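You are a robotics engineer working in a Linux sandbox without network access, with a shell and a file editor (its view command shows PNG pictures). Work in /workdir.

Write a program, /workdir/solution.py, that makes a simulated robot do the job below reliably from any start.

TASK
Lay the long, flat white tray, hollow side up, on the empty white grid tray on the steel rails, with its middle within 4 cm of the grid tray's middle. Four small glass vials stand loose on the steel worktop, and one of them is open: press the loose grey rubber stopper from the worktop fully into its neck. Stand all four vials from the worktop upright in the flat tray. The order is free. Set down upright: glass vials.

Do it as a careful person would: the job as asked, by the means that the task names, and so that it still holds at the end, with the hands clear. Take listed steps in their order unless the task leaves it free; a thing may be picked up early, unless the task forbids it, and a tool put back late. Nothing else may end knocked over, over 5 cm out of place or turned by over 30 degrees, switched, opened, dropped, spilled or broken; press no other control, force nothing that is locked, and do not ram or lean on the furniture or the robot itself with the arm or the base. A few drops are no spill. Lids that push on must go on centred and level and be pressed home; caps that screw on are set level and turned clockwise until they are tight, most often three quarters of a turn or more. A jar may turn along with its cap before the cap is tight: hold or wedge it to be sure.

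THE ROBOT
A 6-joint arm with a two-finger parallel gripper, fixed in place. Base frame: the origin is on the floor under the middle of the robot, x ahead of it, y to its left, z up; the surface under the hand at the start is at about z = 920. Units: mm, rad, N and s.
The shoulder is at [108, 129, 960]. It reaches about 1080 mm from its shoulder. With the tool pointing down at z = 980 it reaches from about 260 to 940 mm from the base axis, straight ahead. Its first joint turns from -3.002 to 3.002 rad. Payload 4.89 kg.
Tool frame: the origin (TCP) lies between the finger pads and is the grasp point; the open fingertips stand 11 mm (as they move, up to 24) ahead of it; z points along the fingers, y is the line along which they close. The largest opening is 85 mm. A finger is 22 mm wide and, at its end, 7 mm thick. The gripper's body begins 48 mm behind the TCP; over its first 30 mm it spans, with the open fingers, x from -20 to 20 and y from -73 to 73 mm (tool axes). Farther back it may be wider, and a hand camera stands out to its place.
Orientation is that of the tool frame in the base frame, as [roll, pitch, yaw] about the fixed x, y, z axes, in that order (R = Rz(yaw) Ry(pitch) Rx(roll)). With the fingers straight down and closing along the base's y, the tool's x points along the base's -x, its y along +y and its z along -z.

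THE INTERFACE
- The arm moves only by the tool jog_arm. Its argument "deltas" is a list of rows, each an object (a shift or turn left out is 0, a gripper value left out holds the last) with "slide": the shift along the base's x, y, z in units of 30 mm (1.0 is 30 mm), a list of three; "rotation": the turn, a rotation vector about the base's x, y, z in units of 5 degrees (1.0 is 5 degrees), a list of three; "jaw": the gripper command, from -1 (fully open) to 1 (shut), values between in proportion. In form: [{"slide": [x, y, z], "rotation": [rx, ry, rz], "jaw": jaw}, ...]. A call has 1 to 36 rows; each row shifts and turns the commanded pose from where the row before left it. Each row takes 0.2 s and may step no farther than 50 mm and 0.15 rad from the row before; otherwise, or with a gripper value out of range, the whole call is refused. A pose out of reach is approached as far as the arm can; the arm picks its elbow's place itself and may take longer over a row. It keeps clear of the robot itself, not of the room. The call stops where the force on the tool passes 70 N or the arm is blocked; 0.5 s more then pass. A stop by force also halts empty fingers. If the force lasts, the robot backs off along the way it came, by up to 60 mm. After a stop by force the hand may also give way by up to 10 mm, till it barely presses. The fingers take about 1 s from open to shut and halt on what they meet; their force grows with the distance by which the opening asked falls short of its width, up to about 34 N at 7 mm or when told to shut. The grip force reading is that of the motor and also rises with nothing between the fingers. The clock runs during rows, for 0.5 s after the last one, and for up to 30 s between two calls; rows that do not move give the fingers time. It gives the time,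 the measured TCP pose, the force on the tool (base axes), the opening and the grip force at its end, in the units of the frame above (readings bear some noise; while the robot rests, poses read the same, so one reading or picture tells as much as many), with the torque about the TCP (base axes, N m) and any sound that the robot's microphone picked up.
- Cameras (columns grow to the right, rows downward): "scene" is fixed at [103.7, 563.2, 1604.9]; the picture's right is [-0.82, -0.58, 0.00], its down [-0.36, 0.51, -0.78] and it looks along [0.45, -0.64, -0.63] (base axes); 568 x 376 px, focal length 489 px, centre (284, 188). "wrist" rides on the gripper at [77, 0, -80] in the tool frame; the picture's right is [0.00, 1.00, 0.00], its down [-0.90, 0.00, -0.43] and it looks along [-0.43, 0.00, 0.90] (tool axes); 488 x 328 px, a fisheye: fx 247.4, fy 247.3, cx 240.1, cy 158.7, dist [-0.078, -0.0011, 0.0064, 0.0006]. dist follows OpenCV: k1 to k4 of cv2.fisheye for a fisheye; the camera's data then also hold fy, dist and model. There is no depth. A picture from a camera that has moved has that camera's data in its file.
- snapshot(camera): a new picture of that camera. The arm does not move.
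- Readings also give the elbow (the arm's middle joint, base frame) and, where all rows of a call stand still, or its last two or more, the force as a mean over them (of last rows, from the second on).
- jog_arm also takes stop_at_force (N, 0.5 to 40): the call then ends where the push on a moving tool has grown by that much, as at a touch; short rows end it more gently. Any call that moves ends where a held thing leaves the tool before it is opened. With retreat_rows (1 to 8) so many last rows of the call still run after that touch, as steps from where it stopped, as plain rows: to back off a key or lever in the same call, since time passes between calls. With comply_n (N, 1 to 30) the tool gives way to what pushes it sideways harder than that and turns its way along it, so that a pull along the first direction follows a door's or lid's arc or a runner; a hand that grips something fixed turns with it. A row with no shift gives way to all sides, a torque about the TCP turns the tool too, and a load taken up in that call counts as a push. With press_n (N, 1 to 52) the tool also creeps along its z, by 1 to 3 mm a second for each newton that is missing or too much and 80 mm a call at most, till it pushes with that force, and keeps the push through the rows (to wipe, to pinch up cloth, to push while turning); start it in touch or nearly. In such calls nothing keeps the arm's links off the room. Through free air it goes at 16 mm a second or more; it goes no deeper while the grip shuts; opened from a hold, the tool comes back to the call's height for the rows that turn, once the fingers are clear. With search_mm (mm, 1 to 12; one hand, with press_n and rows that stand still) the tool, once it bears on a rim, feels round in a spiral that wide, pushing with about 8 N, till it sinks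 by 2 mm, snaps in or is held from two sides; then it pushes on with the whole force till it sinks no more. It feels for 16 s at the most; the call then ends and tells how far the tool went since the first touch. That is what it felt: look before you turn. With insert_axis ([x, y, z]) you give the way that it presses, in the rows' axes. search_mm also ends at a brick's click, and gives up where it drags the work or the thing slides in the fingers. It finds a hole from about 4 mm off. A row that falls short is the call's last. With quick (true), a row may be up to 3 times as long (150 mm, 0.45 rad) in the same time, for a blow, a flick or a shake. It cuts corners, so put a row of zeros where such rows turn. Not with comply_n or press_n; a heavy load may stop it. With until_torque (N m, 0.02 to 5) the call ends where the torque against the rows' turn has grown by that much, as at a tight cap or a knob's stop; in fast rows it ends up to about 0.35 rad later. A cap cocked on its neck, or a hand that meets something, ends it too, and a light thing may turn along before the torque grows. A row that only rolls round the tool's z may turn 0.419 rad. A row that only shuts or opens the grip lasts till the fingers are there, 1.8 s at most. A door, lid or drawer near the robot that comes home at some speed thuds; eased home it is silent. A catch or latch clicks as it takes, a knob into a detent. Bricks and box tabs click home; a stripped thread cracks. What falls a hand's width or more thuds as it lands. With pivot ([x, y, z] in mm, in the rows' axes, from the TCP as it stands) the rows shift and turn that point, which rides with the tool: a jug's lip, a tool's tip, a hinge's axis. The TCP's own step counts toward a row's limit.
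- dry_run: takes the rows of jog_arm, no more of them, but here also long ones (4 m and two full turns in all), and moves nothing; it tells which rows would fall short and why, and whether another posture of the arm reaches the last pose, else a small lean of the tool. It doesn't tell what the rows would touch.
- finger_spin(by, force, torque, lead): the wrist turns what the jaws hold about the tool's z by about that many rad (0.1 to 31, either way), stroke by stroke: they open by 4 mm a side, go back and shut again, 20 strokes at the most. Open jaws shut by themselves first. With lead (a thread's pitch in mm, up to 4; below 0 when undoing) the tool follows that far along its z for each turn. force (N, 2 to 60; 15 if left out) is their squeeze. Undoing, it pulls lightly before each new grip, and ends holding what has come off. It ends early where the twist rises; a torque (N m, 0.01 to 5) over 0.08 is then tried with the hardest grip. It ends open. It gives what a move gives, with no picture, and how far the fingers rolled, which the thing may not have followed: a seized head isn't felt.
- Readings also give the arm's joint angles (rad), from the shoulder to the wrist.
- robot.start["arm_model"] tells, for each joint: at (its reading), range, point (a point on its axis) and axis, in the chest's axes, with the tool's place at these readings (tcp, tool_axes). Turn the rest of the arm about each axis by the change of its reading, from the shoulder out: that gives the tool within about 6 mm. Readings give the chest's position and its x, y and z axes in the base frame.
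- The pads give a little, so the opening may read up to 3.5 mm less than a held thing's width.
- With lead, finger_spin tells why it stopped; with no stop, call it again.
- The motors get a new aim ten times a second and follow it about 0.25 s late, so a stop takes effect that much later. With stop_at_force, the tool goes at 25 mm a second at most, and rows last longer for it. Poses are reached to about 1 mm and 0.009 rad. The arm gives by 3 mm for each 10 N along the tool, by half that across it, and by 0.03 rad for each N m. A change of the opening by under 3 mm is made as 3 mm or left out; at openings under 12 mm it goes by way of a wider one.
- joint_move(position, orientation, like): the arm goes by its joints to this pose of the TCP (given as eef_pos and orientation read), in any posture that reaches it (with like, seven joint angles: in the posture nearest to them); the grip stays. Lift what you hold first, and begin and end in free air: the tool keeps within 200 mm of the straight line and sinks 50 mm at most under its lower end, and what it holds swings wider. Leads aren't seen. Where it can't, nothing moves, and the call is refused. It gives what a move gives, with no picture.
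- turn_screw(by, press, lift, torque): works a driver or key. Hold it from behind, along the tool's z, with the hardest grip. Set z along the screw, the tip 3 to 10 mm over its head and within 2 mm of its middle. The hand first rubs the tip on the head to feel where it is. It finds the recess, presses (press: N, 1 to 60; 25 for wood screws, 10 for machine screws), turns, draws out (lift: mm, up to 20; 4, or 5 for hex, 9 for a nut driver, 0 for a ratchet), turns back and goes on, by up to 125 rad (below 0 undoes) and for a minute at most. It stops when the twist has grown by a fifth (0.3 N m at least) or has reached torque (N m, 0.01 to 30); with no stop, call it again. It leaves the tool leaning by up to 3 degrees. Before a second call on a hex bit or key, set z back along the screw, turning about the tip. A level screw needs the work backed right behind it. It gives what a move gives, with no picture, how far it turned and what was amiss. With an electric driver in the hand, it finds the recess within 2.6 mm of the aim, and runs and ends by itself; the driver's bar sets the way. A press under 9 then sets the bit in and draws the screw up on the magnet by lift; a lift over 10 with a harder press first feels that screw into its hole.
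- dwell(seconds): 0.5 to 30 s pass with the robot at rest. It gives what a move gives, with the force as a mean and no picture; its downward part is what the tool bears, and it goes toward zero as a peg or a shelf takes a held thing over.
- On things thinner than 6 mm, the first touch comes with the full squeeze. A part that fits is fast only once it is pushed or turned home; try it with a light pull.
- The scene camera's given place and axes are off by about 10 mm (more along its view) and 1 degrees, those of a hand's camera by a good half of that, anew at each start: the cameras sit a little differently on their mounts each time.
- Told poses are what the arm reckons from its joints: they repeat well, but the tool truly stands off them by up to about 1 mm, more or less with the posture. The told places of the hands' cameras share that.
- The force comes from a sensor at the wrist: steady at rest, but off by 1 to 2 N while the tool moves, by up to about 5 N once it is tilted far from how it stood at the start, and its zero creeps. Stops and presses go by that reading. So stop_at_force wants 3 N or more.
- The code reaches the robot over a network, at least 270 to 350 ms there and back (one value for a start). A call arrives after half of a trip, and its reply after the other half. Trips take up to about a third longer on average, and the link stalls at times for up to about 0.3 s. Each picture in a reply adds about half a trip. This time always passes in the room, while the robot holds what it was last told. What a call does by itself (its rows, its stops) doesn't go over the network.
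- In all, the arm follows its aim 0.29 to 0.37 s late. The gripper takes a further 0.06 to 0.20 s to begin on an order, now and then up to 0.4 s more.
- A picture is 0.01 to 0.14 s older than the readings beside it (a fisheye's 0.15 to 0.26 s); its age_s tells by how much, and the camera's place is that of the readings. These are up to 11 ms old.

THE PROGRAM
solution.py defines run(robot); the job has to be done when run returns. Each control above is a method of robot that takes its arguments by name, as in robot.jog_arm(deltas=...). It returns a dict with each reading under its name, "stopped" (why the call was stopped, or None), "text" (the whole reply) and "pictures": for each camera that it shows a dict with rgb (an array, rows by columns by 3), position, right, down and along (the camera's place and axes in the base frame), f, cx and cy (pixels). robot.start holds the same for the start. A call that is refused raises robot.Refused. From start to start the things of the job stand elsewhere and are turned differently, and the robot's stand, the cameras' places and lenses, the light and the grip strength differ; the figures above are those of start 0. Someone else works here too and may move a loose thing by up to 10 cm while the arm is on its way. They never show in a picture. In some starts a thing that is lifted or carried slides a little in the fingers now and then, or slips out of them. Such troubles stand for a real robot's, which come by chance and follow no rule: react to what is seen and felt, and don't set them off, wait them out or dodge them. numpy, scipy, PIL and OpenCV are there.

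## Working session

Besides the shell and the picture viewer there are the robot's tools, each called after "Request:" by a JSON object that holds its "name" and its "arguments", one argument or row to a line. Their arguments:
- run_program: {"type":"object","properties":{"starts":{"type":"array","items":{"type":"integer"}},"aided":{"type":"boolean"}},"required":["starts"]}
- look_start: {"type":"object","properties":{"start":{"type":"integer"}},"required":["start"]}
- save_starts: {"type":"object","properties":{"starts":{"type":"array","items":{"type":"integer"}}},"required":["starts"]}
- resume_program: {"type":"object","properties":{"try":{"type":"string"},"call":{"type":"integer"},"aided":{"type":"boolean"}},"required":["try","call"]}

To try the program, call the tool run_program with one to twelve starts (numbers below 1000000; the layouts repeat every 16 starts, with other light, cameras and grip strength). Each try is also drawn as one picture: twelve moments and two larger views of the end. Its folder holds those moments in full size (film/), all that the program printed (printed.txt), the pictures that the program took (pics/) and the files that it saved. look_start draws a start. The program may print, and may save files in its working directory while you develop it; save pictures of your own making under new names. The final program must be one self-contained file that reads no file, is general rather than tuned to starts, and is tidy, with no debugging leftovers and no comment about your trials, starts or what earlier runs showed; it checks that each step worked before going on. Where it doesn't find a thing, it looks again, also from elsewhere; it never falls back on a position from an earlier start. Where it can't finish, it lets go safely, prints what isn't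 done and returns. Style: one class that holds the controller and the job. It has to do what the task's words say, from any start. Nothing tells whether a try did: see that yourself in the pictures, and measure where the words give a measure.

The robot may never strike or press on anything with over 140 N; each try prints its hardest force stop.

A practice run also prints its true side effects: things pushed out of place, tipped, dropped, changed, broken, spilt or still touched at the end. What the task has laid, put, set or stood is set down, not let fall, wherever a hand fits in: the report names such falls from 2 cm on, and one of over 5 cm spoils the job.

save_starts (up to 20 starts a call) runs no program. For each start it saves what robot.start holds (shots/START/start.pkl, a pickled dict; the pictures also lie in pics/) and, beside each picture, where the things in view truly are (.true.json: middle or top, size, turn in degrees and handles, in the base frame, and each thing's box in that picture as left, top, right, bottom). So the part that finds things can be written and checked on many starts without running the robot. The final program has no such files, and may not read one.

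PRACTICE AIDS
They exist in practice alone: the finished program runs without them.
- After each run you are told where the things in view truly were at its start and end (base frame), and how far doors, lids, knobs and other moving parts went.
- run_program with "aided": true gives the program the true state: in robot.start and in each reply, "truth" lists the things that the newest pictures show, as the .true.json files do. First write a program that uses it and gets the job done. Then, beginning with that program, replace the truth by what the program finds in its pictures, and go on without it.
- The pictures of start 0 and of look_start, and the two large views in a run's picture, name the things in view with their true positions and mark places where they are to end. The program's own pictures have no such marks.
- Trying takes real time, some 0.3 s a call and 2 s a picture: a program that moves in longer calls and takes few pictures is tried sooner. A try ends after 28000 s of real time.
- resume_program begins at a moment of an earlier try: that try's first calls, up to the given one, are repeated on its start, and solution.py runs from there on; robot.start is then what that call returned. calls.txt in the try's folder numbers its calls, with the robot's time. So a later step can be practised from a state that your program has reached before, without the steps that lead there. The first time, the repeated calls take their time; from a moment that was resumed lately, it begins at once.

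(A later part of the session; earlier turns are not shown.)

View /workdir/runs/032_start313/film.png

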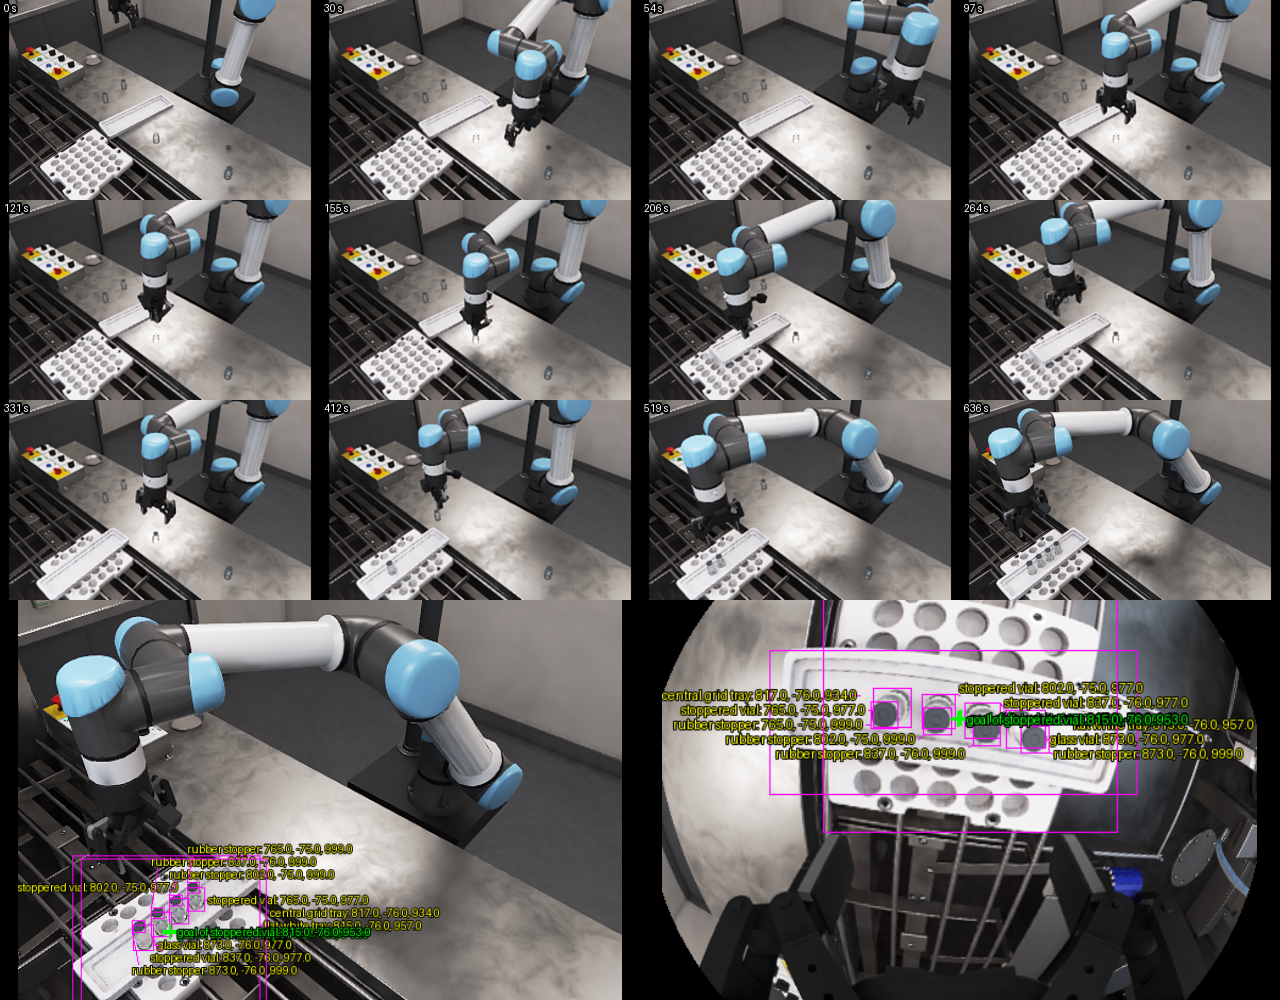

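Request:
{"name": "run_program", "arguments": {
  "starts": [318,319,320,321,322,323,324,325,326,327,328,329],
  "aided": false
}}

```text
start 318: the program ran to its end; ended at 473 s after 205 calls; force stops 0; side effects: none; picture: runs/033_start318/film.png
truly, at the start (base frame, mm): flat white tray middle [490.0, -117.0, 929.0], turned 174.0 degrees; central grid tray top top [866.0, -126.0, 948.0], turned -90.0 degrees; glass vial middle [400.0, 28.0, 944.0], turned -112.0 degrees; flat tray well top [490.0, -117.0, 925.0], turned 174.0 degrees; stoppered vial middle [600.0, -471.0, 944.0], turned -90.0 degrees; stoppered vial middle [480.0, -481.0, 944.0], turned -90.0 degrees; stoppered vial middle [580.0, 139.0, 944.0], turned -90.0 degrees; rubber stopper middle [580.0, 139.0, 966.0], turned -90.0 degrees; rubber stopper middle [470.0, 200.0, 925.0], turned -90.0 degrees; central grid tray middle [866.0, -126.0, 934.0], turned -90.0 degrees
truly, at the end (base frame, mm): flat white tray middle [867.0, -126.0, 957.0], turned -180.0 degrees; central grid tray top top [866.0, -126.0, 948.0], turned -90.0 degrees; glass vial middle [832.0, -126.0, 977.0], turned -110.0 degrees; flat tray well top [867.0, -126.0, 953.0], turned -180.0 degrees; stoppered vial middle [869.0, -126.0, 977.0], turned -23.0 degrees; stoppered vial middle [795.0, -126.0, 977.0], turned 4.0 degrees; stoppered vial middle [906.0, -126.0, 977.0], turned -111.0 degrees; rubber stopper middle [869.0, -126.0, 999.0], turned -23.0 degrees; rubber stopper middle [832.0, -126.0, 999.0], turned -123.0 degrees; rubber stopper middle [906.0, -126.0, 999.0], turned -111.0 degrees; rubber stopper middle [795.0, -126.0, 999.0], turned 4.0 degrees; central grid tray middle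 [866.0, -126.0, 934.0], turned -90.0 degrees
truly, parts that move: lane stop peg slides from 0 (shut) to 25 (open) mm: 0 at the start, 0 to 0 on the way, 0 at the end; infeed switch turns from 0 (shut) to 60 (open) degrees: 0 at the start, 0 to 0 on the way, 0 at the end; main switch turns from 0 (shut) to 60 (open) degrees: 60 at the start, 60 to 60 on the way, 60 at the end; outfeed switch turns from 0 (shut) to 60 (open) degrees: 0 at the start, 0 to 0 on the way, 0 at the end; fill button slides from 0 (shut) to 4 (open) mm: -0 at the start, -0 to -0 on the way, -0 at the end; turntable switch turns from 0 (shut) to 60 (open) degrees: 0 at the start, 0 to 0 on the way, 0 at the end; reset button slides from 0 (shut) to 4 (open) mm: -0 at the start, -0 to -0 on the way, -0 at the end; doser plunger slides from 0 (shut) to 20 (open) mm: -0 at the start, -0 to -0 on the way, -0 at the end
Done.

start 319: the program ran to its end; ended at 487 s after 218 calls; force stops 0; side effects: none; picture: runs/033_start319/film.png
truly, at the start (base frame, mm): flat white tray middle [630.0, 62.0, 929.0], turned -99.0 degrees; central grid tray top top [866.0, -126.0, 948.0], turned -90.0 degrees; glass vial middle [470.0, 251.0, 944.0], turned 173.0 degrees; flat tray well top [630.0, 62.0, 925.0], turned -99.0 degrees; stoppered vial middle [600.0, -204.0, 944.0], turned -90.0 degrees; stoppered vial middle [480.0, -214.0, 944.0], turned -90.0 degrees; stoppered vial middle [580.0, 406.0, 944.0], turned -90.0 degrees; rubber stopper middle [480.0, -214.0, 966.0], turned -90.0 degrees; rubber stopper middle [600.0, -204.0, 966.0], turned -90.0 degrees
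truly, at the end (base frame, mm): flat white tray middle [863.0, -127.0, 957.0], turned 180.0 degrees; central grid tray top top [866.0, -126.0, 948.0], turned -90.0 degrees; glass vial middle [832.0, -126.0, 977.0], turned 112.0 degrees; flat tray well top [863.0, -127.0, 953.0], turned 180.0 degrees; stoppered vial middle [907.0, -126.0, 977.0], turned -53.0 degrees; stoppered vial middle [870.0, -127.0, 977.0], turned -32.0 degrees; stoppered vial middle [795.0, -126.0, 977.0], turned -158.0 degrees; rubber stopper middle [870.0, -127.0, 999.0], turned -32.0 degrees; rubber stopper middle [832.0, -126.0, 999.0], turned -150.0 degrees; rubber stopper middle [907.0, -126.0, 999.0], turned -53.0 degrees; rubber stopper middle [795.0, -126.0, 999.0], turned -158.0 degrees; central grid tray middle [866.0, -126.0, 934.0], turned -90.0 degrees
truly, parts that move: lane stop peg slides from 0 (shut) to 25 (open) mm: 0 at the start, 0 to 0 on the way, 0 at the end; infeed switch turns from 0 (shut) to 60 (open) degrees: 0 at the start, 0 to 0 on the way, 0 at the end; main switch turns from 0 (shut) to 60 (open) degrees: 60 at the start, 60 to 60 on the way, 60 at the end; outfeed switch turns from 0 (shut) to 60 (open) degrees: 0 at the start, 0 to 0 on the way, 0 at the end; fill button slides from 0 (shut) to 4 (open) mm: -0 at the start, -0 to -0 on the way, -0 at the end; turntable switch turns from 0 (shut) to 60 (open) degrees: 0 at the start, 0 to 0 on the way, 0 at the end; reset button slides from 0 (shut) to 4 (open) mm: -0 at the start, -0 to -0 on the way, -0 at the end; doser plunger slides from 0 (shut) to 20 (open) mm: -0 at the start, -0 to -0 on the way, -0 at the end
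Done.

start 320: the program ran to its end; ended at 466 s after 211 calls; force stops 0; side effects: none; picture: runs/033_start320/film.png
truly, at the start (base frame, mm): flat white tray middle [516.0, -172.0, 929.0], turned 141.0 degrees; central grid tray top top [866.0, -126.0, 948.0], turned -90.0 degrees; glass vial middle [528.0, 304.0, 944.0], turned -124.0 degrees; flat tray well top [516.0, -172.0, 925.0], turned 141.0 degrees; stoppered vial middle [600.0, -341.0, 944.0], turned -90.0 degrees; stoppered vial middle [480.0, -351.0, 944.0], turned -90.0 degrees; stoppered vial middle [580.0, 269.0, 944.0], turned -90.0 degrees; rubber stopper middle [470.0, 200.0, 925.0], turned -90.0 degrees; rubber stopper middle [580.0, 269.0, 966.0], turned -90.0 degrees; rubber stopper middle [600.0, -341.0, 966.0], turned -90.0 degrees; central grid tray middle [866.0, -126.0, 934.0], turned -90.0 degrees; rubber stopper middle [480.0, -351.0, 966.0], turned -90.0 degrees
truly, at the end (base frame, mm): flat white tray middle [866.0, -126.0, 957.0], turned 180.0 degrees; central grid tray top top [866.0, -126.0, 948.0], turned -90.0 degrees; glass vial middle [795.0, -125.0, 977.0], turned 176.0 degrees; flat tray well top [866.0, -126.0, 953.0], turned 180.0 degrees; stoppered vial middle [906.0, -124.0, 977.0], turned -23.0 degrees; stoppered vial middle [870.0, -125.0, 977.0], turned -22.0 degrees; stoppered vial middle [833.0, -125.0, 977.0], turned -100.0 degrees; rubber stopper middle [870.0, -125.0, 999.0], turned -22.0 degrees; rubber stopper middle [833.0, -125.0, 999.0], turned -100.0 degrees; rubber stopper middle [906.0, -124.0, 999.0], turned -23.0 degrees; rubber stopper middle [795.0, -125.0, 999.0], turned 172.0 degrees; central grid tray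 middle [866.0, -126.0, 934.0], turned -90.0 degrees
truly, parts that move: lane stop peg slides from 0 (shut) to 25 (open) mm: 0 at the start, 0 to 0 on the way, 0 at the end; infeed switch turns from 0 (shut) to 60 (open) degrees: 0 at the start, 0 to 0 on the way, 0 at the end; main switch turns from 0 (shut) to 60 (open) degrees: 60 at the start, 60 to 60 on the way, 60 at the end; outfeed switch turns from 0 (shut) to 60 (open) degrees: 0 at the start, 0 to 0 on the way, 0 at the end; fill button slides from 0 (shut) to 4 (open) mm: -0 at the start, -0 to -0 on the way, -0 at the end; turntable switch turns from 0 (shut) to 60 (open) degrees: 0 at the start, 0 to 0 on the way, 0 at the end; reset button slides from 0 (shut) to 4 (open) mm: -0 at the start, -0 to -0 on the way, -0 at the end; doser plunger slides from 0 (shut) to 20 (open) mm: -0 at the start, -0 to -0 on the way, -0 at the end
Done.

start 321: the program ran to its end; ended at 472 s after 212 calls; force stops 0; side effects: none; picture: runs/033_start321/film.png
truly, at the start (base frame, mm): flat white tray middle [450.0, -304.0, 929.0], turned 153.0 degrees; central grid tray top top [816.0, -176.0, 948.0], turned -90.0 degrees; glass vial middle [420.0, -92.0, 944.0], turned 95.0 degrees; flat tray well top [450.0, -304.0, 925.0], turned 153.0 degrees; stoppered vial middle [550.0, -444.0, 944.0], turned -90.0 degrees; stoppered vial middle [430.0, -454.0, 944.0], turned -90.0 degrees; stoppered vial middle [530.0, 166.0, 944.0], turned -90.0 degrees; rubber stopper middle [530.0, 166.0, 966.0], turned -90.0 degrees; rubber stopper middle [420.0, 150.0, 925.0], turned -90.0 degrees; central grid tray middle [816.0, -176.0, 934.0], turned -90.0 degrees; lane stop peg middle [720.0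, 305.0, 928.0], slid to 0.0 (shut 0.0, open 25.0)
truly, at the end (base frame, mm): flat white tray middle [815.0, -176.0, 957.0], turned 180.0 degrees; central grid tray top top [816.0, -176.0, 948.0], turned -90.0 degrees; glass vial middle [836.0, -176.0, 977.0], turned 113.0 degrees; flat tray well top [815.0, -176.0, 953.0], turned 180.0 degrees; stoppered vial middle [872.0, -176.0, 977.0], turned -10.0 degrees; stoppered vial middle [799.0, -177.0, 977.0], turned -6.0 degrees; stoppered vial middle [761.0, -176.0, 977.0], turned -112.0 degrees; rubber stopper middle [799.0, -177.0, 999.0], turned -6.0 degrees; rubber stopper middle [836.0, -176.0, 999.0], turned -131.0 degrees; rubber stopper middle [761.0, -176.0, 999.0], turned -112.0 degrees; rubber stopper middle [872.0, -176.0, 999.0], turned -10.0 degrees; central grid tray middle [816.0, -176.0, 934.0], turned -90.0 degrees
truly, parts that move: lane stop peg slides from 0 (shut) to 25 (open) mm: 0 at the start, 0 to 0 on the way, 0 at the end; digital scale tare button slides from 0 (shut) to 2 (open) mm: -0 at the start, -0 to -0 on the way, -0 at the end; doser plunger slides from 0 (shut) to 20 (open) mm: -0 at the start, -0 to -0 on the way, -0 at the end; infeed switch turns from 0 (shut) to 60 (open) degrees: 0 at the start, 0 to 0 on the way, 0 at the end; main switch turns from 0 (shut) to 60 (open) degrees: 60 at the start, 60 to 60 on the way, 60 at the end; outfeed switch turns from 0 (shut) to 60 (open) degrees: 0 at the start, 0 to 0 on the way, 0 at the end; fill button slides from 0 (shut) to 4 (open) mm: -0 at the start, -0 to -0 on the way, -0 at the end; turntable switch turns from 0 (shut) to 60 (open) degrees: 0 at the start, 0 to 0 on the way, 0 at the end
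Done.

start 322: the program ran to its end; ended at 482 s after 209 calls; force stops 0; side effects: none; picture: runs/033_start322/film.png
truly, at the start (base frame, mm): flat white tray middle [522.0, 144.0, 929.0], turned 95.0 degrees; central grid tray top top [816.0, -126.0, 948.0], turned -90.0 degrees; glass vial middle [623.0, 445.0, 944.0], turned 124.0 degrees; flat tray well top [522.0, 144.0, 925.0], turned 95.0 degrees; stoppered vial middle [550.0, -155.0, 944.0], turned -90.0 degrees; stoppered vial middle [430.0, -165.0, 944.0], turned -90.0 degrees; stoppered vial middle [530.0, 455.0, 944.0], turned -90.0 degrees; rubber stopper middle [530.0, 455.0, 966.0], turned -90.0 degrees; rubber stopper middle [420.0, 200.0, 925.0], turned -90.0 degrees; doser plunger middle [575.0, 750.0, 1138.0], slid to -0.0 (shut 0.0, open 20.0)
truly, at the end (base frame, mm): flat white tray middle [815.0, -128.0, 957.0], turned 180.0 degrees; central grid tray top top [816.0, -126.0, 948.0], turned -90.0 degrees; glass vial middle [800.0, -129.0, 977.0], turned 55.0 degrees; flat tray well top [815.0, -128.0, 953.0], turned 180.0 degrees; stoppered vial middle [872.0, -130.0, 977.0], turned -61.0 degrees; stoppered vial middle [835.0, -129.0, 977.0], turned -51.0 degrees; stoppered vial middle [763.0, -128.0, 977.0], turned -170.0 degrees; rubber stopper middle [800.0, -129.0, 999.0], turned -139.0 degrees; rubber stopper middle [835.0, -129.0, 999.0], turned -51.0 degrees; rubber stopper middle [763.0, -128.0, 999.0], turned -170.0 degrees; rubber stopper middle [872.0, -130.0, 999.0], turned -61.0 degrees; central grid tray middle [816.0, -126.0, 934.0], turned -90.0 degrees
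truly, parts that move: doser plunger slides from 0 (shut) to 20 (open) mm: -0 at the start, -0 to -0 on the way, -0 at the end; lane stop peg slides from 0 (shut) to 25 (open) mm: 0 at the start, 0 to 0 on the way, 0 at the end; infeed switch turns from 0 (shut) to 60 (open) degrees: 0 at the start, 0 to 0 on the way, 0 at the end; main switch turns from 0 (shut) to 60 (open) degrees: 60 at the start, 60 to 60 on the way, 60 at the end; outfeed switch turns from 0 (shut) to 60 (open) degrees: 0 at the start, 0 to 0 on the way, 0 at the end; fill button slides from 0 (shut) to 4 (open) mm: -0 at the start, -0 to -0 on the way, -0 at the end; turntable switch turns from 0 (shut) to 60 (open) degrees: 0 at the start, 0 to 0 on the way, 0 at the end; reset button slides from 0 (shut) to 4 (open) mm: -0 at the start, -0 to -0 on the way, -0 at the end
Done.

start 323: the program ran to its end; ended at 466 s after 196 calls; force stops 0; side effects: none; picture: runs/033_start323/film.png
truly, at the start (base frame, mm): flat white tray middle [469.0, 57.0, 929.0], turned -8.0 degrees; central grid tray top top [866.0, -176.0, 948.0], turned -90.0 degrees; glass vial middle [546.0, 286.0, 944.0], turned 177.0 degrees; flat tray well top [469.0, 57.0, 925.0], turned -8.0 degrees; stoppered vial middle [600.0, -158.0, 944.0], turned -90.0 degrees; stoppered vial middle [480.0, -168.0, 944.0], turned -90.0 degrees; stoppered vial middle [580.0, 452.0, 944.0], turned -90.0 degrees; rubber stopper middle [580.0, 452.0, 966.0], turned -90.0 degrees; doser plunger middle [625.0, 700.0, 1138.0], slid to -0.0 (shut 0.0, open 20.0); rubber stopper middle [470.0, 150.0, 925.0], turned -90.0 degrees
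truly, at the end (base frame, mm): flat white tray middle [865.0, -176.0, 957.0], turned 0.0 degrees; central grid tray top top [866.0, -176.0, 948.0], turned -90.0 degrees; glass vial middle [822.0, -176.0, 977.0], turned 111.0 degrees; flat tray well top [865.0, -176.0, 953.0], turned 0.0 degrees; stoppered vial middle [897.0, -176.0, 977.0], turned -61.0 degrees; stoppered vial middle [860.0, -176.0, 977.0], turned -51.0 degrees; stoppered vial middle [785.0, -174.0, 977.0], turned -170.0 degrees; rubber stopper middle [860.0, -176.0, 999.0], turned -51.0 degrees; rubber stopper middle [822.0, -176.0, 999.0], turned -138.0 degrees; rubber stopper middle [897.0, -176.0, 999.0], turned -61.0 degrees; rubber stopper middle [785.0, -174.0, 999.0], turned -170.0 degrees; central grid tray middle [866.0, -176.0, 934.0], turned -90.0 degrees
truly, parts that move: doser plunger slides from 0 (shut) to 20 (open) mm: -0 at the start, -0 to -0 on the way, -0 at the end; lane stop peg slides from 0 (shut) to 25 (open) mm: 0 at the start, 0 to 0 on the way, 0 at the end; digital scale tare button slides from 0 (shut) to 2 (open) mm: -0 at the start, -0 to -0 on the way, -0 at the end; infeed switch turns from 0 (shut) to 60 (open) degrees: 0 at the start, 0 to 0 on the way, 0 at the end; main switch turns from 0 (shut) to 60 (open) degrees: 60 at the start, 60 to 60 on the way, 60 at the end; outfeed switch turns from 0 (shut) to 60 (open) degrees: 0 at the start, 0 to 0 on the way, 0 at the end; fill button slides from 0 (shut) to 4 (open) mm: -0 at the start, -0 to -0 on the way, -0 at the end; turntable switch turns from 0 (shut) to 60 (open) degrees: 0 at the start, 0 to 0 on the way, 0 at the end
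Done.

start 324: the program ran to its end; ended at 469 s after 206 calls; force stops 0; side effects: none; picture: runs/033_start324/film.png
truly, at the start (base frame, mm): flat white tray middle [457.0, -52.0, 929.0], turned -65.0 degrees; central grid tray top top [816.0, -176.0, 948.0], turned -90.0 degrees; glass vial middle [449.0, 350.0, 944.0], turned -165.0 degrees; flat tray well top [457.0, -52.0, 925.0], turned -65.0 degrees; stoppered vial middle [550.0, -267.0, 944.0], turned -90.0 degrees; stoppered vial middle [430.0, -277.0, 944.0], turned -90.0 degrees; stoppered vial middle [530.0, 343.0, 944.0], turned -90.0 degrees; rubber stopper middle [550.0, -267.0, 966.0], turned -90.0 degrees; rubber stopper middle [430.0, -277.0, 966.0], turned -90.0 degrees; central grid tray middle [816.0, -176.0, 934.0], turned -90.0 degrees; rubber stopper middle [420.0, 150.0, 925.0], turned -90.0 degrees
truly, at the end (base frame, mm): flat white tray middle [816.0, -176.0, 957.0], turned 0.0 degrees; central grid tray top top [816.0, -176.0, 948.0], turned -90.0 degrees; glass vial middle [762.0, -177.0, 977.0], turned 113.0 degrees; flat tray well top [816.0, -176.0, 953.0], turned 0.0 degrees; stoppered vial middle [873.0, -177.0, 977.0], turned -36.0 degrees; stoppered vial middle [835.0, -177.0, 977.0], turned -23.0 degrees; stoppered vial middle [798.0, -177.0, 977.0], turned -158.0 degrees; rubber stopper middle [798.0, -177.0, 999.0], turned -158.0 degrees; rubber stopper middle [835.0, -177.0, 999.0], turned -23.0 degrees; rubber stopper middle [762.0, -177.0, 999.0], turned 163.0 degrees; rubber stopper middle [873.0, -177.0, 999.0], turned -36.0 degrees; central grid tray middle [816.0, -176.0, 934.0], turned -90.0 degrees
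truly, parts that move: lane stop peg slides from 0 (shut) to 25 (open) mm: 0 at the start, 0 to 0 on the way, 0 at the end; main switch turns from 0 (shut) to 60 (open) degrees: 60 at the start, 60 to 60 on the way, 60 at the end; outfeed switch turns from 0 (shut) to 60 (open) degrees: 0 at the start, 0 to 0 on the way, 0 at the end; turntable switch turns from 0 (shut) to 60 (open) degrees: 0 at the start, 0 to 0 on the way, 0 at the end; infeed switch turns from 0 (shut) to 60 (open) degrees: 0 at the start, 0 to 0 on the way, 0 at the end; fill button slides from 0 (shut) to 4 (open) mm: -0 at the start, -0 to -0 on the way, -0 at the end; reset button slides from 0 (shut) to 4 (open) mm: -0 at the start, -0 to -0 on the way, -0 at the end; doser plunger slides from 0 (shut) to 20 (open) mm: -0 at the start, -0 to -0 on the way, -0 at the end
Done.

start 325: the program ran to its end; ended at 478 s after 202 calls; force stops 0; side effects: none; picture: runs/033_start325/film.png
truly, at the start (base frame, mm): flat white tray middle [523.0, 2.0, 929.0], turned -18.0 degrees; central grid tray top top [916.0, -176.0, 948.0], turned -90.0 degrees; glass vial middle [722.0, 433.0, 944.0], turned -52.0 degrees; flat tray well top [523.0, 2.0, 925.0], turned -18.0 degrees; stoppered vial middle [650.0, -301.0, 944.0], turned -90.0 degrees; stoppered vial middle [530.0, -311.0, 944.0], turned -90.0 degrees; stoppered vial middle [630.0, 309.0, 944.0], turned -90.0 degrees; rubber stopper middle [530.0, -311.0, 966.0], turned -90.0 degrees; rubber stopper middle [650.0, -301.0, 966.0], turned -90.0 degrees
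truly, at the end (base frame, mm): flat white tray middle [899.0, -173.0, 957.0], turned 0.0 degrees; central grid tray top top [917.0, -176.0, 948.0], turned -90.0 degrees; glass vial middle [788.0, -172.0, 977.0], turned -112.0 degrees; flat tray well top [899.0, -173.0, 953.0], turned 0.0 degrees; stoppered vial middle [899.0, -173.0, 977.0], turned -40.0 degrees; stoppered vial middle [862.0, -171.0, 977.0], turned -30.0 degrees; stoppered vial middle [825.0, -172.0, 977.0], turned -140.0 degrees; rubber stopper middle [862.0, -171.0, 999.0], turned -30.0 degrees; rubber stopper middle [825.0, -172.0, 999.0], turned -140.0 degrees; rubber stopper middle [899.0, -173.0, 999.0], turned -40.0 degrees; rubber stopper middle [788.0, -172.0, 999.0], turned -120.0 degrees; central grid tray middle [917.0, -176.0, 934.0], turned -90.0 degrees
truly, parts that move: lane stop peg slides from 0 (shut) to 25 (open) mm: 0 at the start, 0 to 0 on the way, 0 at the end; infeed switch turns from 0 (shut) to 60 (open) degrees: 0 at the start, 0 to 0 on the way, 0 at the end; main switch turns from 0 (shut) to 60 (open) degrees: 60 at the start, 60 to 60 on the way, 60 at the end; outfeed switch turns from 0 (shut) to 60 (open) degrees: 0 at the start, 0 to 0 on the way, 0 at the end; turntable switch turns from 0 (shut) to 60 (open) degrees: 0 at the start, 0 to 0 on the way, 0 at the end; fill button slides from 0 (shut) to 4 (open) mm: -0 at the start, -0 to -0 on the way, -0 at the end; doser plunger slides from 0 (shut) to 20 (open) mm: -0 at the start, -0 to -0 on the way, -0 at the end; digital scale tare button slides from 0 (shut) to 2 (open) mm: -0 at the start, -0 to -0 on the way, -0 at the end
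Done.

start 326: the program ran to its end; ended at 468 s after 211 calls; force stops 0; side effects: none; picture: runs/033_start326/film.png
truly, at the start (base frame, mm): flat white tray middle [521.0, 78.0, 929.0], turned 175.0 degrees; central grid tray top top [916.0, -126.0, 948.0], turned -90.0 degrees; glass vial middle [591.0, 605.0, 944.0], turned 48.0 degrees; flat tray well top [521.0, 78.0, 925.0], turned 175.0 degrees; stoppered vial middle [650.0, -125.0, 944.0], turned -90.0 degrees; stoppered vial middle [530.0, -135.0, 944.0], turned -90.0 degrees; stoppered vial middle [630.0, 485.0, 944.0], turned -90.0 degrees; rubber stopper middle [520.0, 200.0, 925.0], turned -90.0 degrees; rubber stopper middle [630.0, 485.0, 966.0], turned -90.0 degrees; lane stop peg middle [820.0, 355.0, 928.0], slid to 0.0 (shut 0.0, open 25.0); rubber stopper middle [530.0, -135.0, 966.0], turned -90.0 degrees
truly, at the end (base frame, mm): flat white tray middle [907.0, -125.0, 957.0], turned 180.0 degrees; central grid tray top top [917.0, -126.0, 948.0], turned -90.0 degrees; glass vial middle [798.0, -124.0, 977.0], turned -42.0 degrees; flat tray well top [907.0, -125.0, 953.0], turned 180.0 degrees; stoppered vial middle [906.0, -125.0, 977.0], turned -69.0 degrees; stoppered vial middle [869.0, -124.0, 977.0], turned -70.0 degrees; stoppered vial middle [833.0, -124.0, 977.0], turned -170.0 degrees; rubber stopper middle [869.0, -124.0, 999.0], turned -70.0 degrees; rubber stopper middle [833.0, -124.0, 999.0], turned -170.0 degrees; rubber stopper middle [906.0, -125.0, 999.0], turned -69.0 degrees; rubber stopper middle [798.0, -124.0, 999.0], turned -133.0 degrees; central grid tray middle [917.0, -126.0, 934.0], turned -90.0 degrees
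truly, parts that move: lane stop peg slides from 0 (shut) to 25 (open) mm: 0 at the start, 0 to 0 on the way, 0 at the end; doser plunger slides from 0 (shut) to 20 (open) mm: -0 at the start, -0 to -0 on the way, -0 at the end; infeed switch turns from 0 (shut) to 60 (open) degrees: 0 at the start, 0 to 0 on the way, 0 at the end; main switch turns from 0 (shut) to 60 (open) degrees: 60 at the start, 60 to 60 on the way, 60 at the end; outfeed switch turns from 0 (shut) to 60 (open) degrees: 0 at the start, 0 to 0 on the way, 0 at the end; fill button slides from 0 (shut) to 4 (open) mm: -0 at the start, -0 to -0 on the way, -0 at the end; turntable switch turns from 0 (shut) to 60 (open) degrees: 0 at the start, 0 to 0 on the way, 0 at the end; reset button slides from 0 (shut) to 4 (open) mm: -0 at the start, -0 to -0 on the way, -0 at the end
Done.

start 327: the program ran to its end; ended at 476 s after 223 calls; force stops 0; side effects: none; picture: runs/033_start327/film.png
truly, at the start (base frame, mm): flat white tray middle [613.0, -311.0, 929.0], turned -176.0 degrees; central grid tray top top [916.0, -126.0, 948.0], turned -90.0 degrees; glass vial middle [681.0, -90.0, 944.0], turned 161.0 degrees; flat tray well top [613.0, -311.0, 925.0], turned -176.0 degrees; stoppered vial middle [650.0, -482.0, 944.0], turned -90.0 degrees; stoppered vial middle [530.0, -492.0, 944.0], turned -90.0 degrees; stoppered vial middle [630.0, 128.0, 944.0], turned -90.0 degrees; rubber stopper middle [530.0, -492.0, 966.0], turned -90.0 degrees; rubber stopper middle [650.0, -482.0, 966.0], turned -90.0 degrees; infeed switch middle [628.0, -625.0, 991.0], turned to 0.0 degrees (shut 0.0, open 60.0)
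truly, at the end (base frame, mm): flat white tray middle [907.0, -124.0, 957.0], turned 180.0 degrees; central grid tray top top [916.0, -126.0, 948.0], turned -90.0 degrees; glass vial middle [906.0, -124.0, 977.0], turned -179.0 degrees; flat tray well top [907.0, -124.0, 953.0], turned 180.0 degrees; stoppered vial middle [834.0, -124.0, 977.0], turned -22.0 degrees; stoppered vial middle [798.0, -124.0, 977.0], turned 0.0 degrees; stoppered vial middle [870.0, -123.0, 977.0], turned -113.0 degrees; rubber stopper middle [870.0, -123.0, 999.0], turned -113.0 degrees; rubber stopper middle [834.0, -124.0, 999.0], turned -22.0 degrees; rubber stopper middle [906.0, -124.0, 999.0], turned -135.0 degrees; rubber stopper middle [798.0, -124.0, 999.0], turned 0.0 degrees; central grid tray middle [916.0, -126.0, 934.0], turned -90.0 degrees
truly, parts that move: infeed switch turns from 0 (shut) to 60 (open) degrees: 0 at the start, 0 to 0 on the way, 0 at the end; lane stop peg slides from 0 (shut) to 25 (open) mm: 0 at the start, 0 to 0 on the way, 0 at the end; main switch turns from 0 (shut) to 60 (open) degrees: 60 at the start, 60 to 60 on the way, 60 at the end; outfeed switch turns from 0 (shut) to 60 (open) degrees: 0 at the start, 0 to 0 on the way, 0 at the end; turntable switch turns from 0 (shut) to 60 (open) degrees: 0 at the start, 0 to 0 on the way, 0 at the end; reset button slides from 0 (shut) to 4 (open) mm: -0 at the start, -0 to -0 on the way, -0 at the end; doser plunger slides from 0 (shut) to 20 (open) mm: -0 at the start, -0 to -0 on the way, -0 at the end; fill button slides from 0 (shut) to 4 (open) mm: -0 at the start, -0 to -0 on the way, -0 at the end
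Done.

start 328: the program ran to its end; ended at 460 s after 203 calls; force stops 0; side effects: none; picture: runs/033_start328/film.png
truly, at the start (base frame, mm): flat white tray middle [587.0, -39.0, 929.0], turned 178.0 degrees; central grid tray top top [916.0, -76.0, 948.0], turned -90.0 degrees; glass vial middle [605.0, 301.0, 944.0], turned -173.0 degrees; flat tray well top [587.0, -39.0, 925.0], turned 178.0 degrees; stoppered vial middle [650.0, -401.0, 944.0], turned -90.0 degrees; stoppered vial middle [530.0, -411.0, 944.0], turned -90.0 degrees; stoppered vial middle [630.0, 209.0, 944.0], turned -90.0 degrees; rubber stopper middle [520.0, 250.0, 925.0], turned -90.0 degrees; rubber stopper middle [630.0, 209.0, 966.0], turned -90.0 degrees; lane stop peg middle [820.0, 405.0, 928.0], slid to 0.0 (shut 0.0, open 25.0)
truly, at the end (base frame, mm): flat white tray middle [912.0, -74.0, 957.0], turned 180.0 degrees; central grid tray top top [916.0, -76.0, 948.0], turned -90.0 degrees; glass vial middle [804.0, -73.0, 977.0], turned 136.0 degrees; flat tray well top [912.0, -74.0, 953.0], turned 180.0 degrees; stoppered vial middle [913.0, -73.0, 977.0], turned -28.0 degrees; stoppered vial middle [841.0, -74.0, 977.0], turned -10.0 degrees; stoppered vial middle [876.0, -73.0, 977.0], turned -130.0 degrees; rubber stopper middle [876.0, -73.0, 999.0], turned -130.0 degrees; rubber stopper middle [841.0, -74.0, 999.0], turned -10.0 degrees; rubber stopper middle [913.0, -73.0, 999.0], turned -28.0 degrees; rubber stopper middle [804.0, -73.0, 999.0], turned -135.0 degrees; central grid tray middle [916.0, -76.0, 934.0], turned -90.0 degrees
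truly, parts that move: lane stop peg slides from 0 (shut) to 25 (open) mm: 0 at the start, 0 to 0 on the way, 0 at the end; doser plunger slides from 0 (shut) to 20 (open) mm: -0 at the start, -0 to -0 on the way, -0 at the end; infeed switch turns from 0 (shut) to 60 (open) degrees: 0 at the start, 0 to 0 on the way, 0 at the end; main switch turns from 0 (shut) to 60 (open) degrees: 60 at the start, 60 to 60 on the way, 60 at the end; outfeed switch turns from 0 (shut) to 60 (open) degrees: 0 at the start, 0 to 0 on the way, 0 at the end; fill button slides from 0 (shut) to 4 (open) mm: -0 at the start, -0 to -0 on the way, -0 at the end; turntable switch turns from 0 (shut) to 60 (open) degrees: 0 at the start, 0 to 0 on the way, 0 at the end; reset button slides from 0 (shut) to 4 (open) mm: -0 at the start, -0 to -0 on the way, -0 at the end
Done.

start 329: the program ran to its end; ended at 476 s after 215 calls; force stops 0; side effects: none; picture: runs/033_start329/film.png
truly, at the start (base frame, mm): flat white tray middle [519.0, -128.0, 929.0], turned -12.0 degrees; central grid tray top top [816.0, -76.0, 948.0], turned -90.0 degrees; glass vial middle [574.0, 26.0, 944.0], turned -150.0 degrees; flat tray well top [519.0, -128.0, 925.0], turned -12.0 degrees; stoppered vial middle [550.0, -300.0, 944.0], turned -90.0 degrees; stoppered vial middle [430.0, -310.0, 944.0], turned -90.0 degrees; stoppered vial middle [530.0, 310.0, 944.0], turned -90.0 degrees; rubber stopper middle [430.0, -310.0, 966.0], turned -90.0 degrees; rubber stopper middle [550.0, -300.0, 966.0], turned -90.0 degrees; infeed switch middle [528.0, -575.0, 991.0], turned to 0.0 degrees (shut 0.0, open 60.0)
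truly, at the end (base frame, mm): flat white tray middle [814.0, -76.0, 957.0], turned 0.0 degrees; central grid tray top top [817.0, -76.0, 948.0], turned -90.0 degrees; glass vial middle [872.0, -76.0, 977.0], turned -152.0 degrees; flat tray well top [814.0, -76.0, 953.0], turned 0.0 degrees; stoppered vial middle [836.0, -76.0, 977.0], turned -21.0 degrees; stoppered vial middle [800.0, -76.0, 977.0], turned -21.0 degrees; stoppered vial middle [764.0, -76.0, 977.0], turned -151.0 degrees; rubber stopper middle [800.0, -76.0, 999.0], turned -21.0 degrees; rubber stopper middle [836.0, -76.0, 999.0], turned -21.0 degrees; rubber stopper middle [764.0, -76.0, 999.0], turned -151.0 degrees; rubber stopper middle [872.0, -76.0, 999.0], turned -164.0 degrees; central grid tray middle [817.0, -76.0, 934.0], turned -90.0 degrees
truly, parts that move: infeed switch turns from 0 (shut) to 60 (open) degrees: 0 at the start, 0 to 0 on the way, 0 at the end; lane stop peg slides from 0 (shut) to 25 (open) mm: 0 at the start, 0 to 0 on the way, 0 at the end; main switch turns from 0 (shut) to 60 (open) degrees: 60 at the start, 60 to 60 on the way, 60 at the end; outfeed switch turns from 0 (shut) to 60 (open) degrees: 0 at the start, 0 to 0 on the way, 0 at the end; fill button slides from 0 (shut) to 4 (open) mm: -0 at the start, -0 to -0 on the way, -0 at the end; turntable switch turns from 0 (shut) to 60 (open) degrees: 0 at the start, 0 to 0 on the way, 0 at the end; reset button slides from 0 (shut) to 4 (open) mm: -0 at the start, -0 to -0 on the way, -0 at the end; doser plunger slides from 0 (shut) to 20 (open) mm: -0 at the start, -0 to -0 on the way, -0 at the end
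Done.
```

View /workdir/runs/033_start325/film.png

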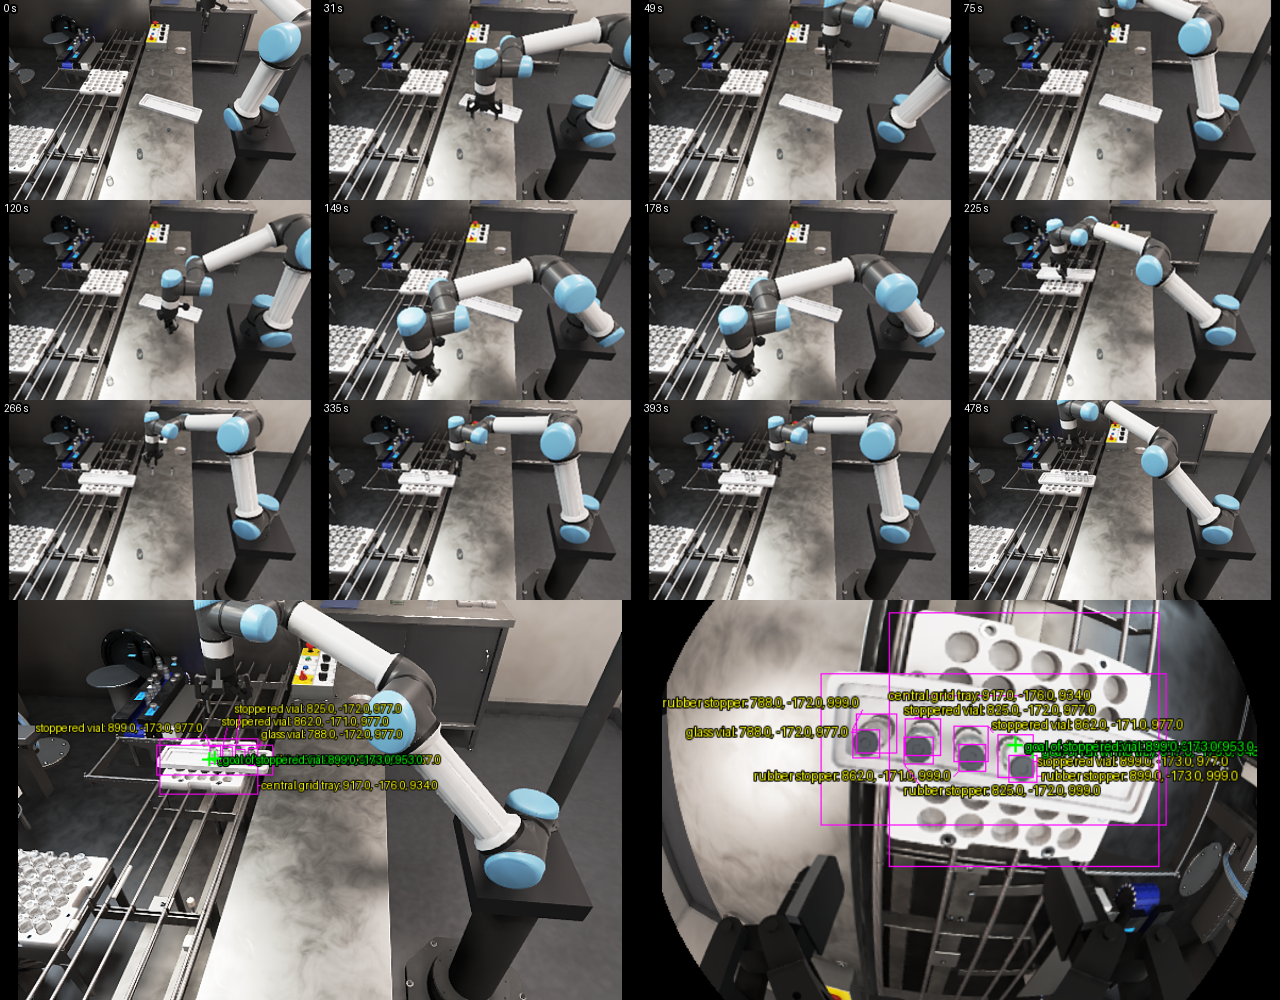

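```bash
cd /workdir && md5sum solution.py && for d in runs/032_start* runs/033_start*; do echo "$d: $(tr '\n' '|' < $d/printed.txt) $(cmp -s $d/solution.py solution.py && echo same-file)"; done
```

```text
ce2f450529ba5db1a9bd8921079c1e79  solution.py
runs/032_start306: Done.| same-file
runs/032_start307: Done.| same-file
runs/032_start308: Done.| same-file
runs/032_start309: Done.| same-file
runs/032_start310: Done.| same-file
runs/032_start311: Done.| same-file
runs/032_start312: Done.| same-file
runs/032_start313: Trouble: the flat tray slipped out of the fingers.|Trouble: the vial slipped out of the fingers.|Done.| same-file
runs/032_start314: Done.| same-file
runs/032_start315: Done.| same-file
runs/032_start316: Done.| same-file
runs/032_start317: Done.| same-file
runs/033_start318: Done.| same-file
runs/033_start319: Done.| same-file
runs/033_start320: Done.| same-file
runs/033_start321: Done.| same-file
runs/033_start322: Done.| same-file
runs/033_start323: Done.| same-file
runs/033_start324: Done.| same-file
runs/033_start325: Done.| same-file
runs/033_start326: Done.| same-file
runs/033_start327: Done.| same-file
runs/033_start328: Done.| same-file
runs/033_start329: Done.| same-file
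```

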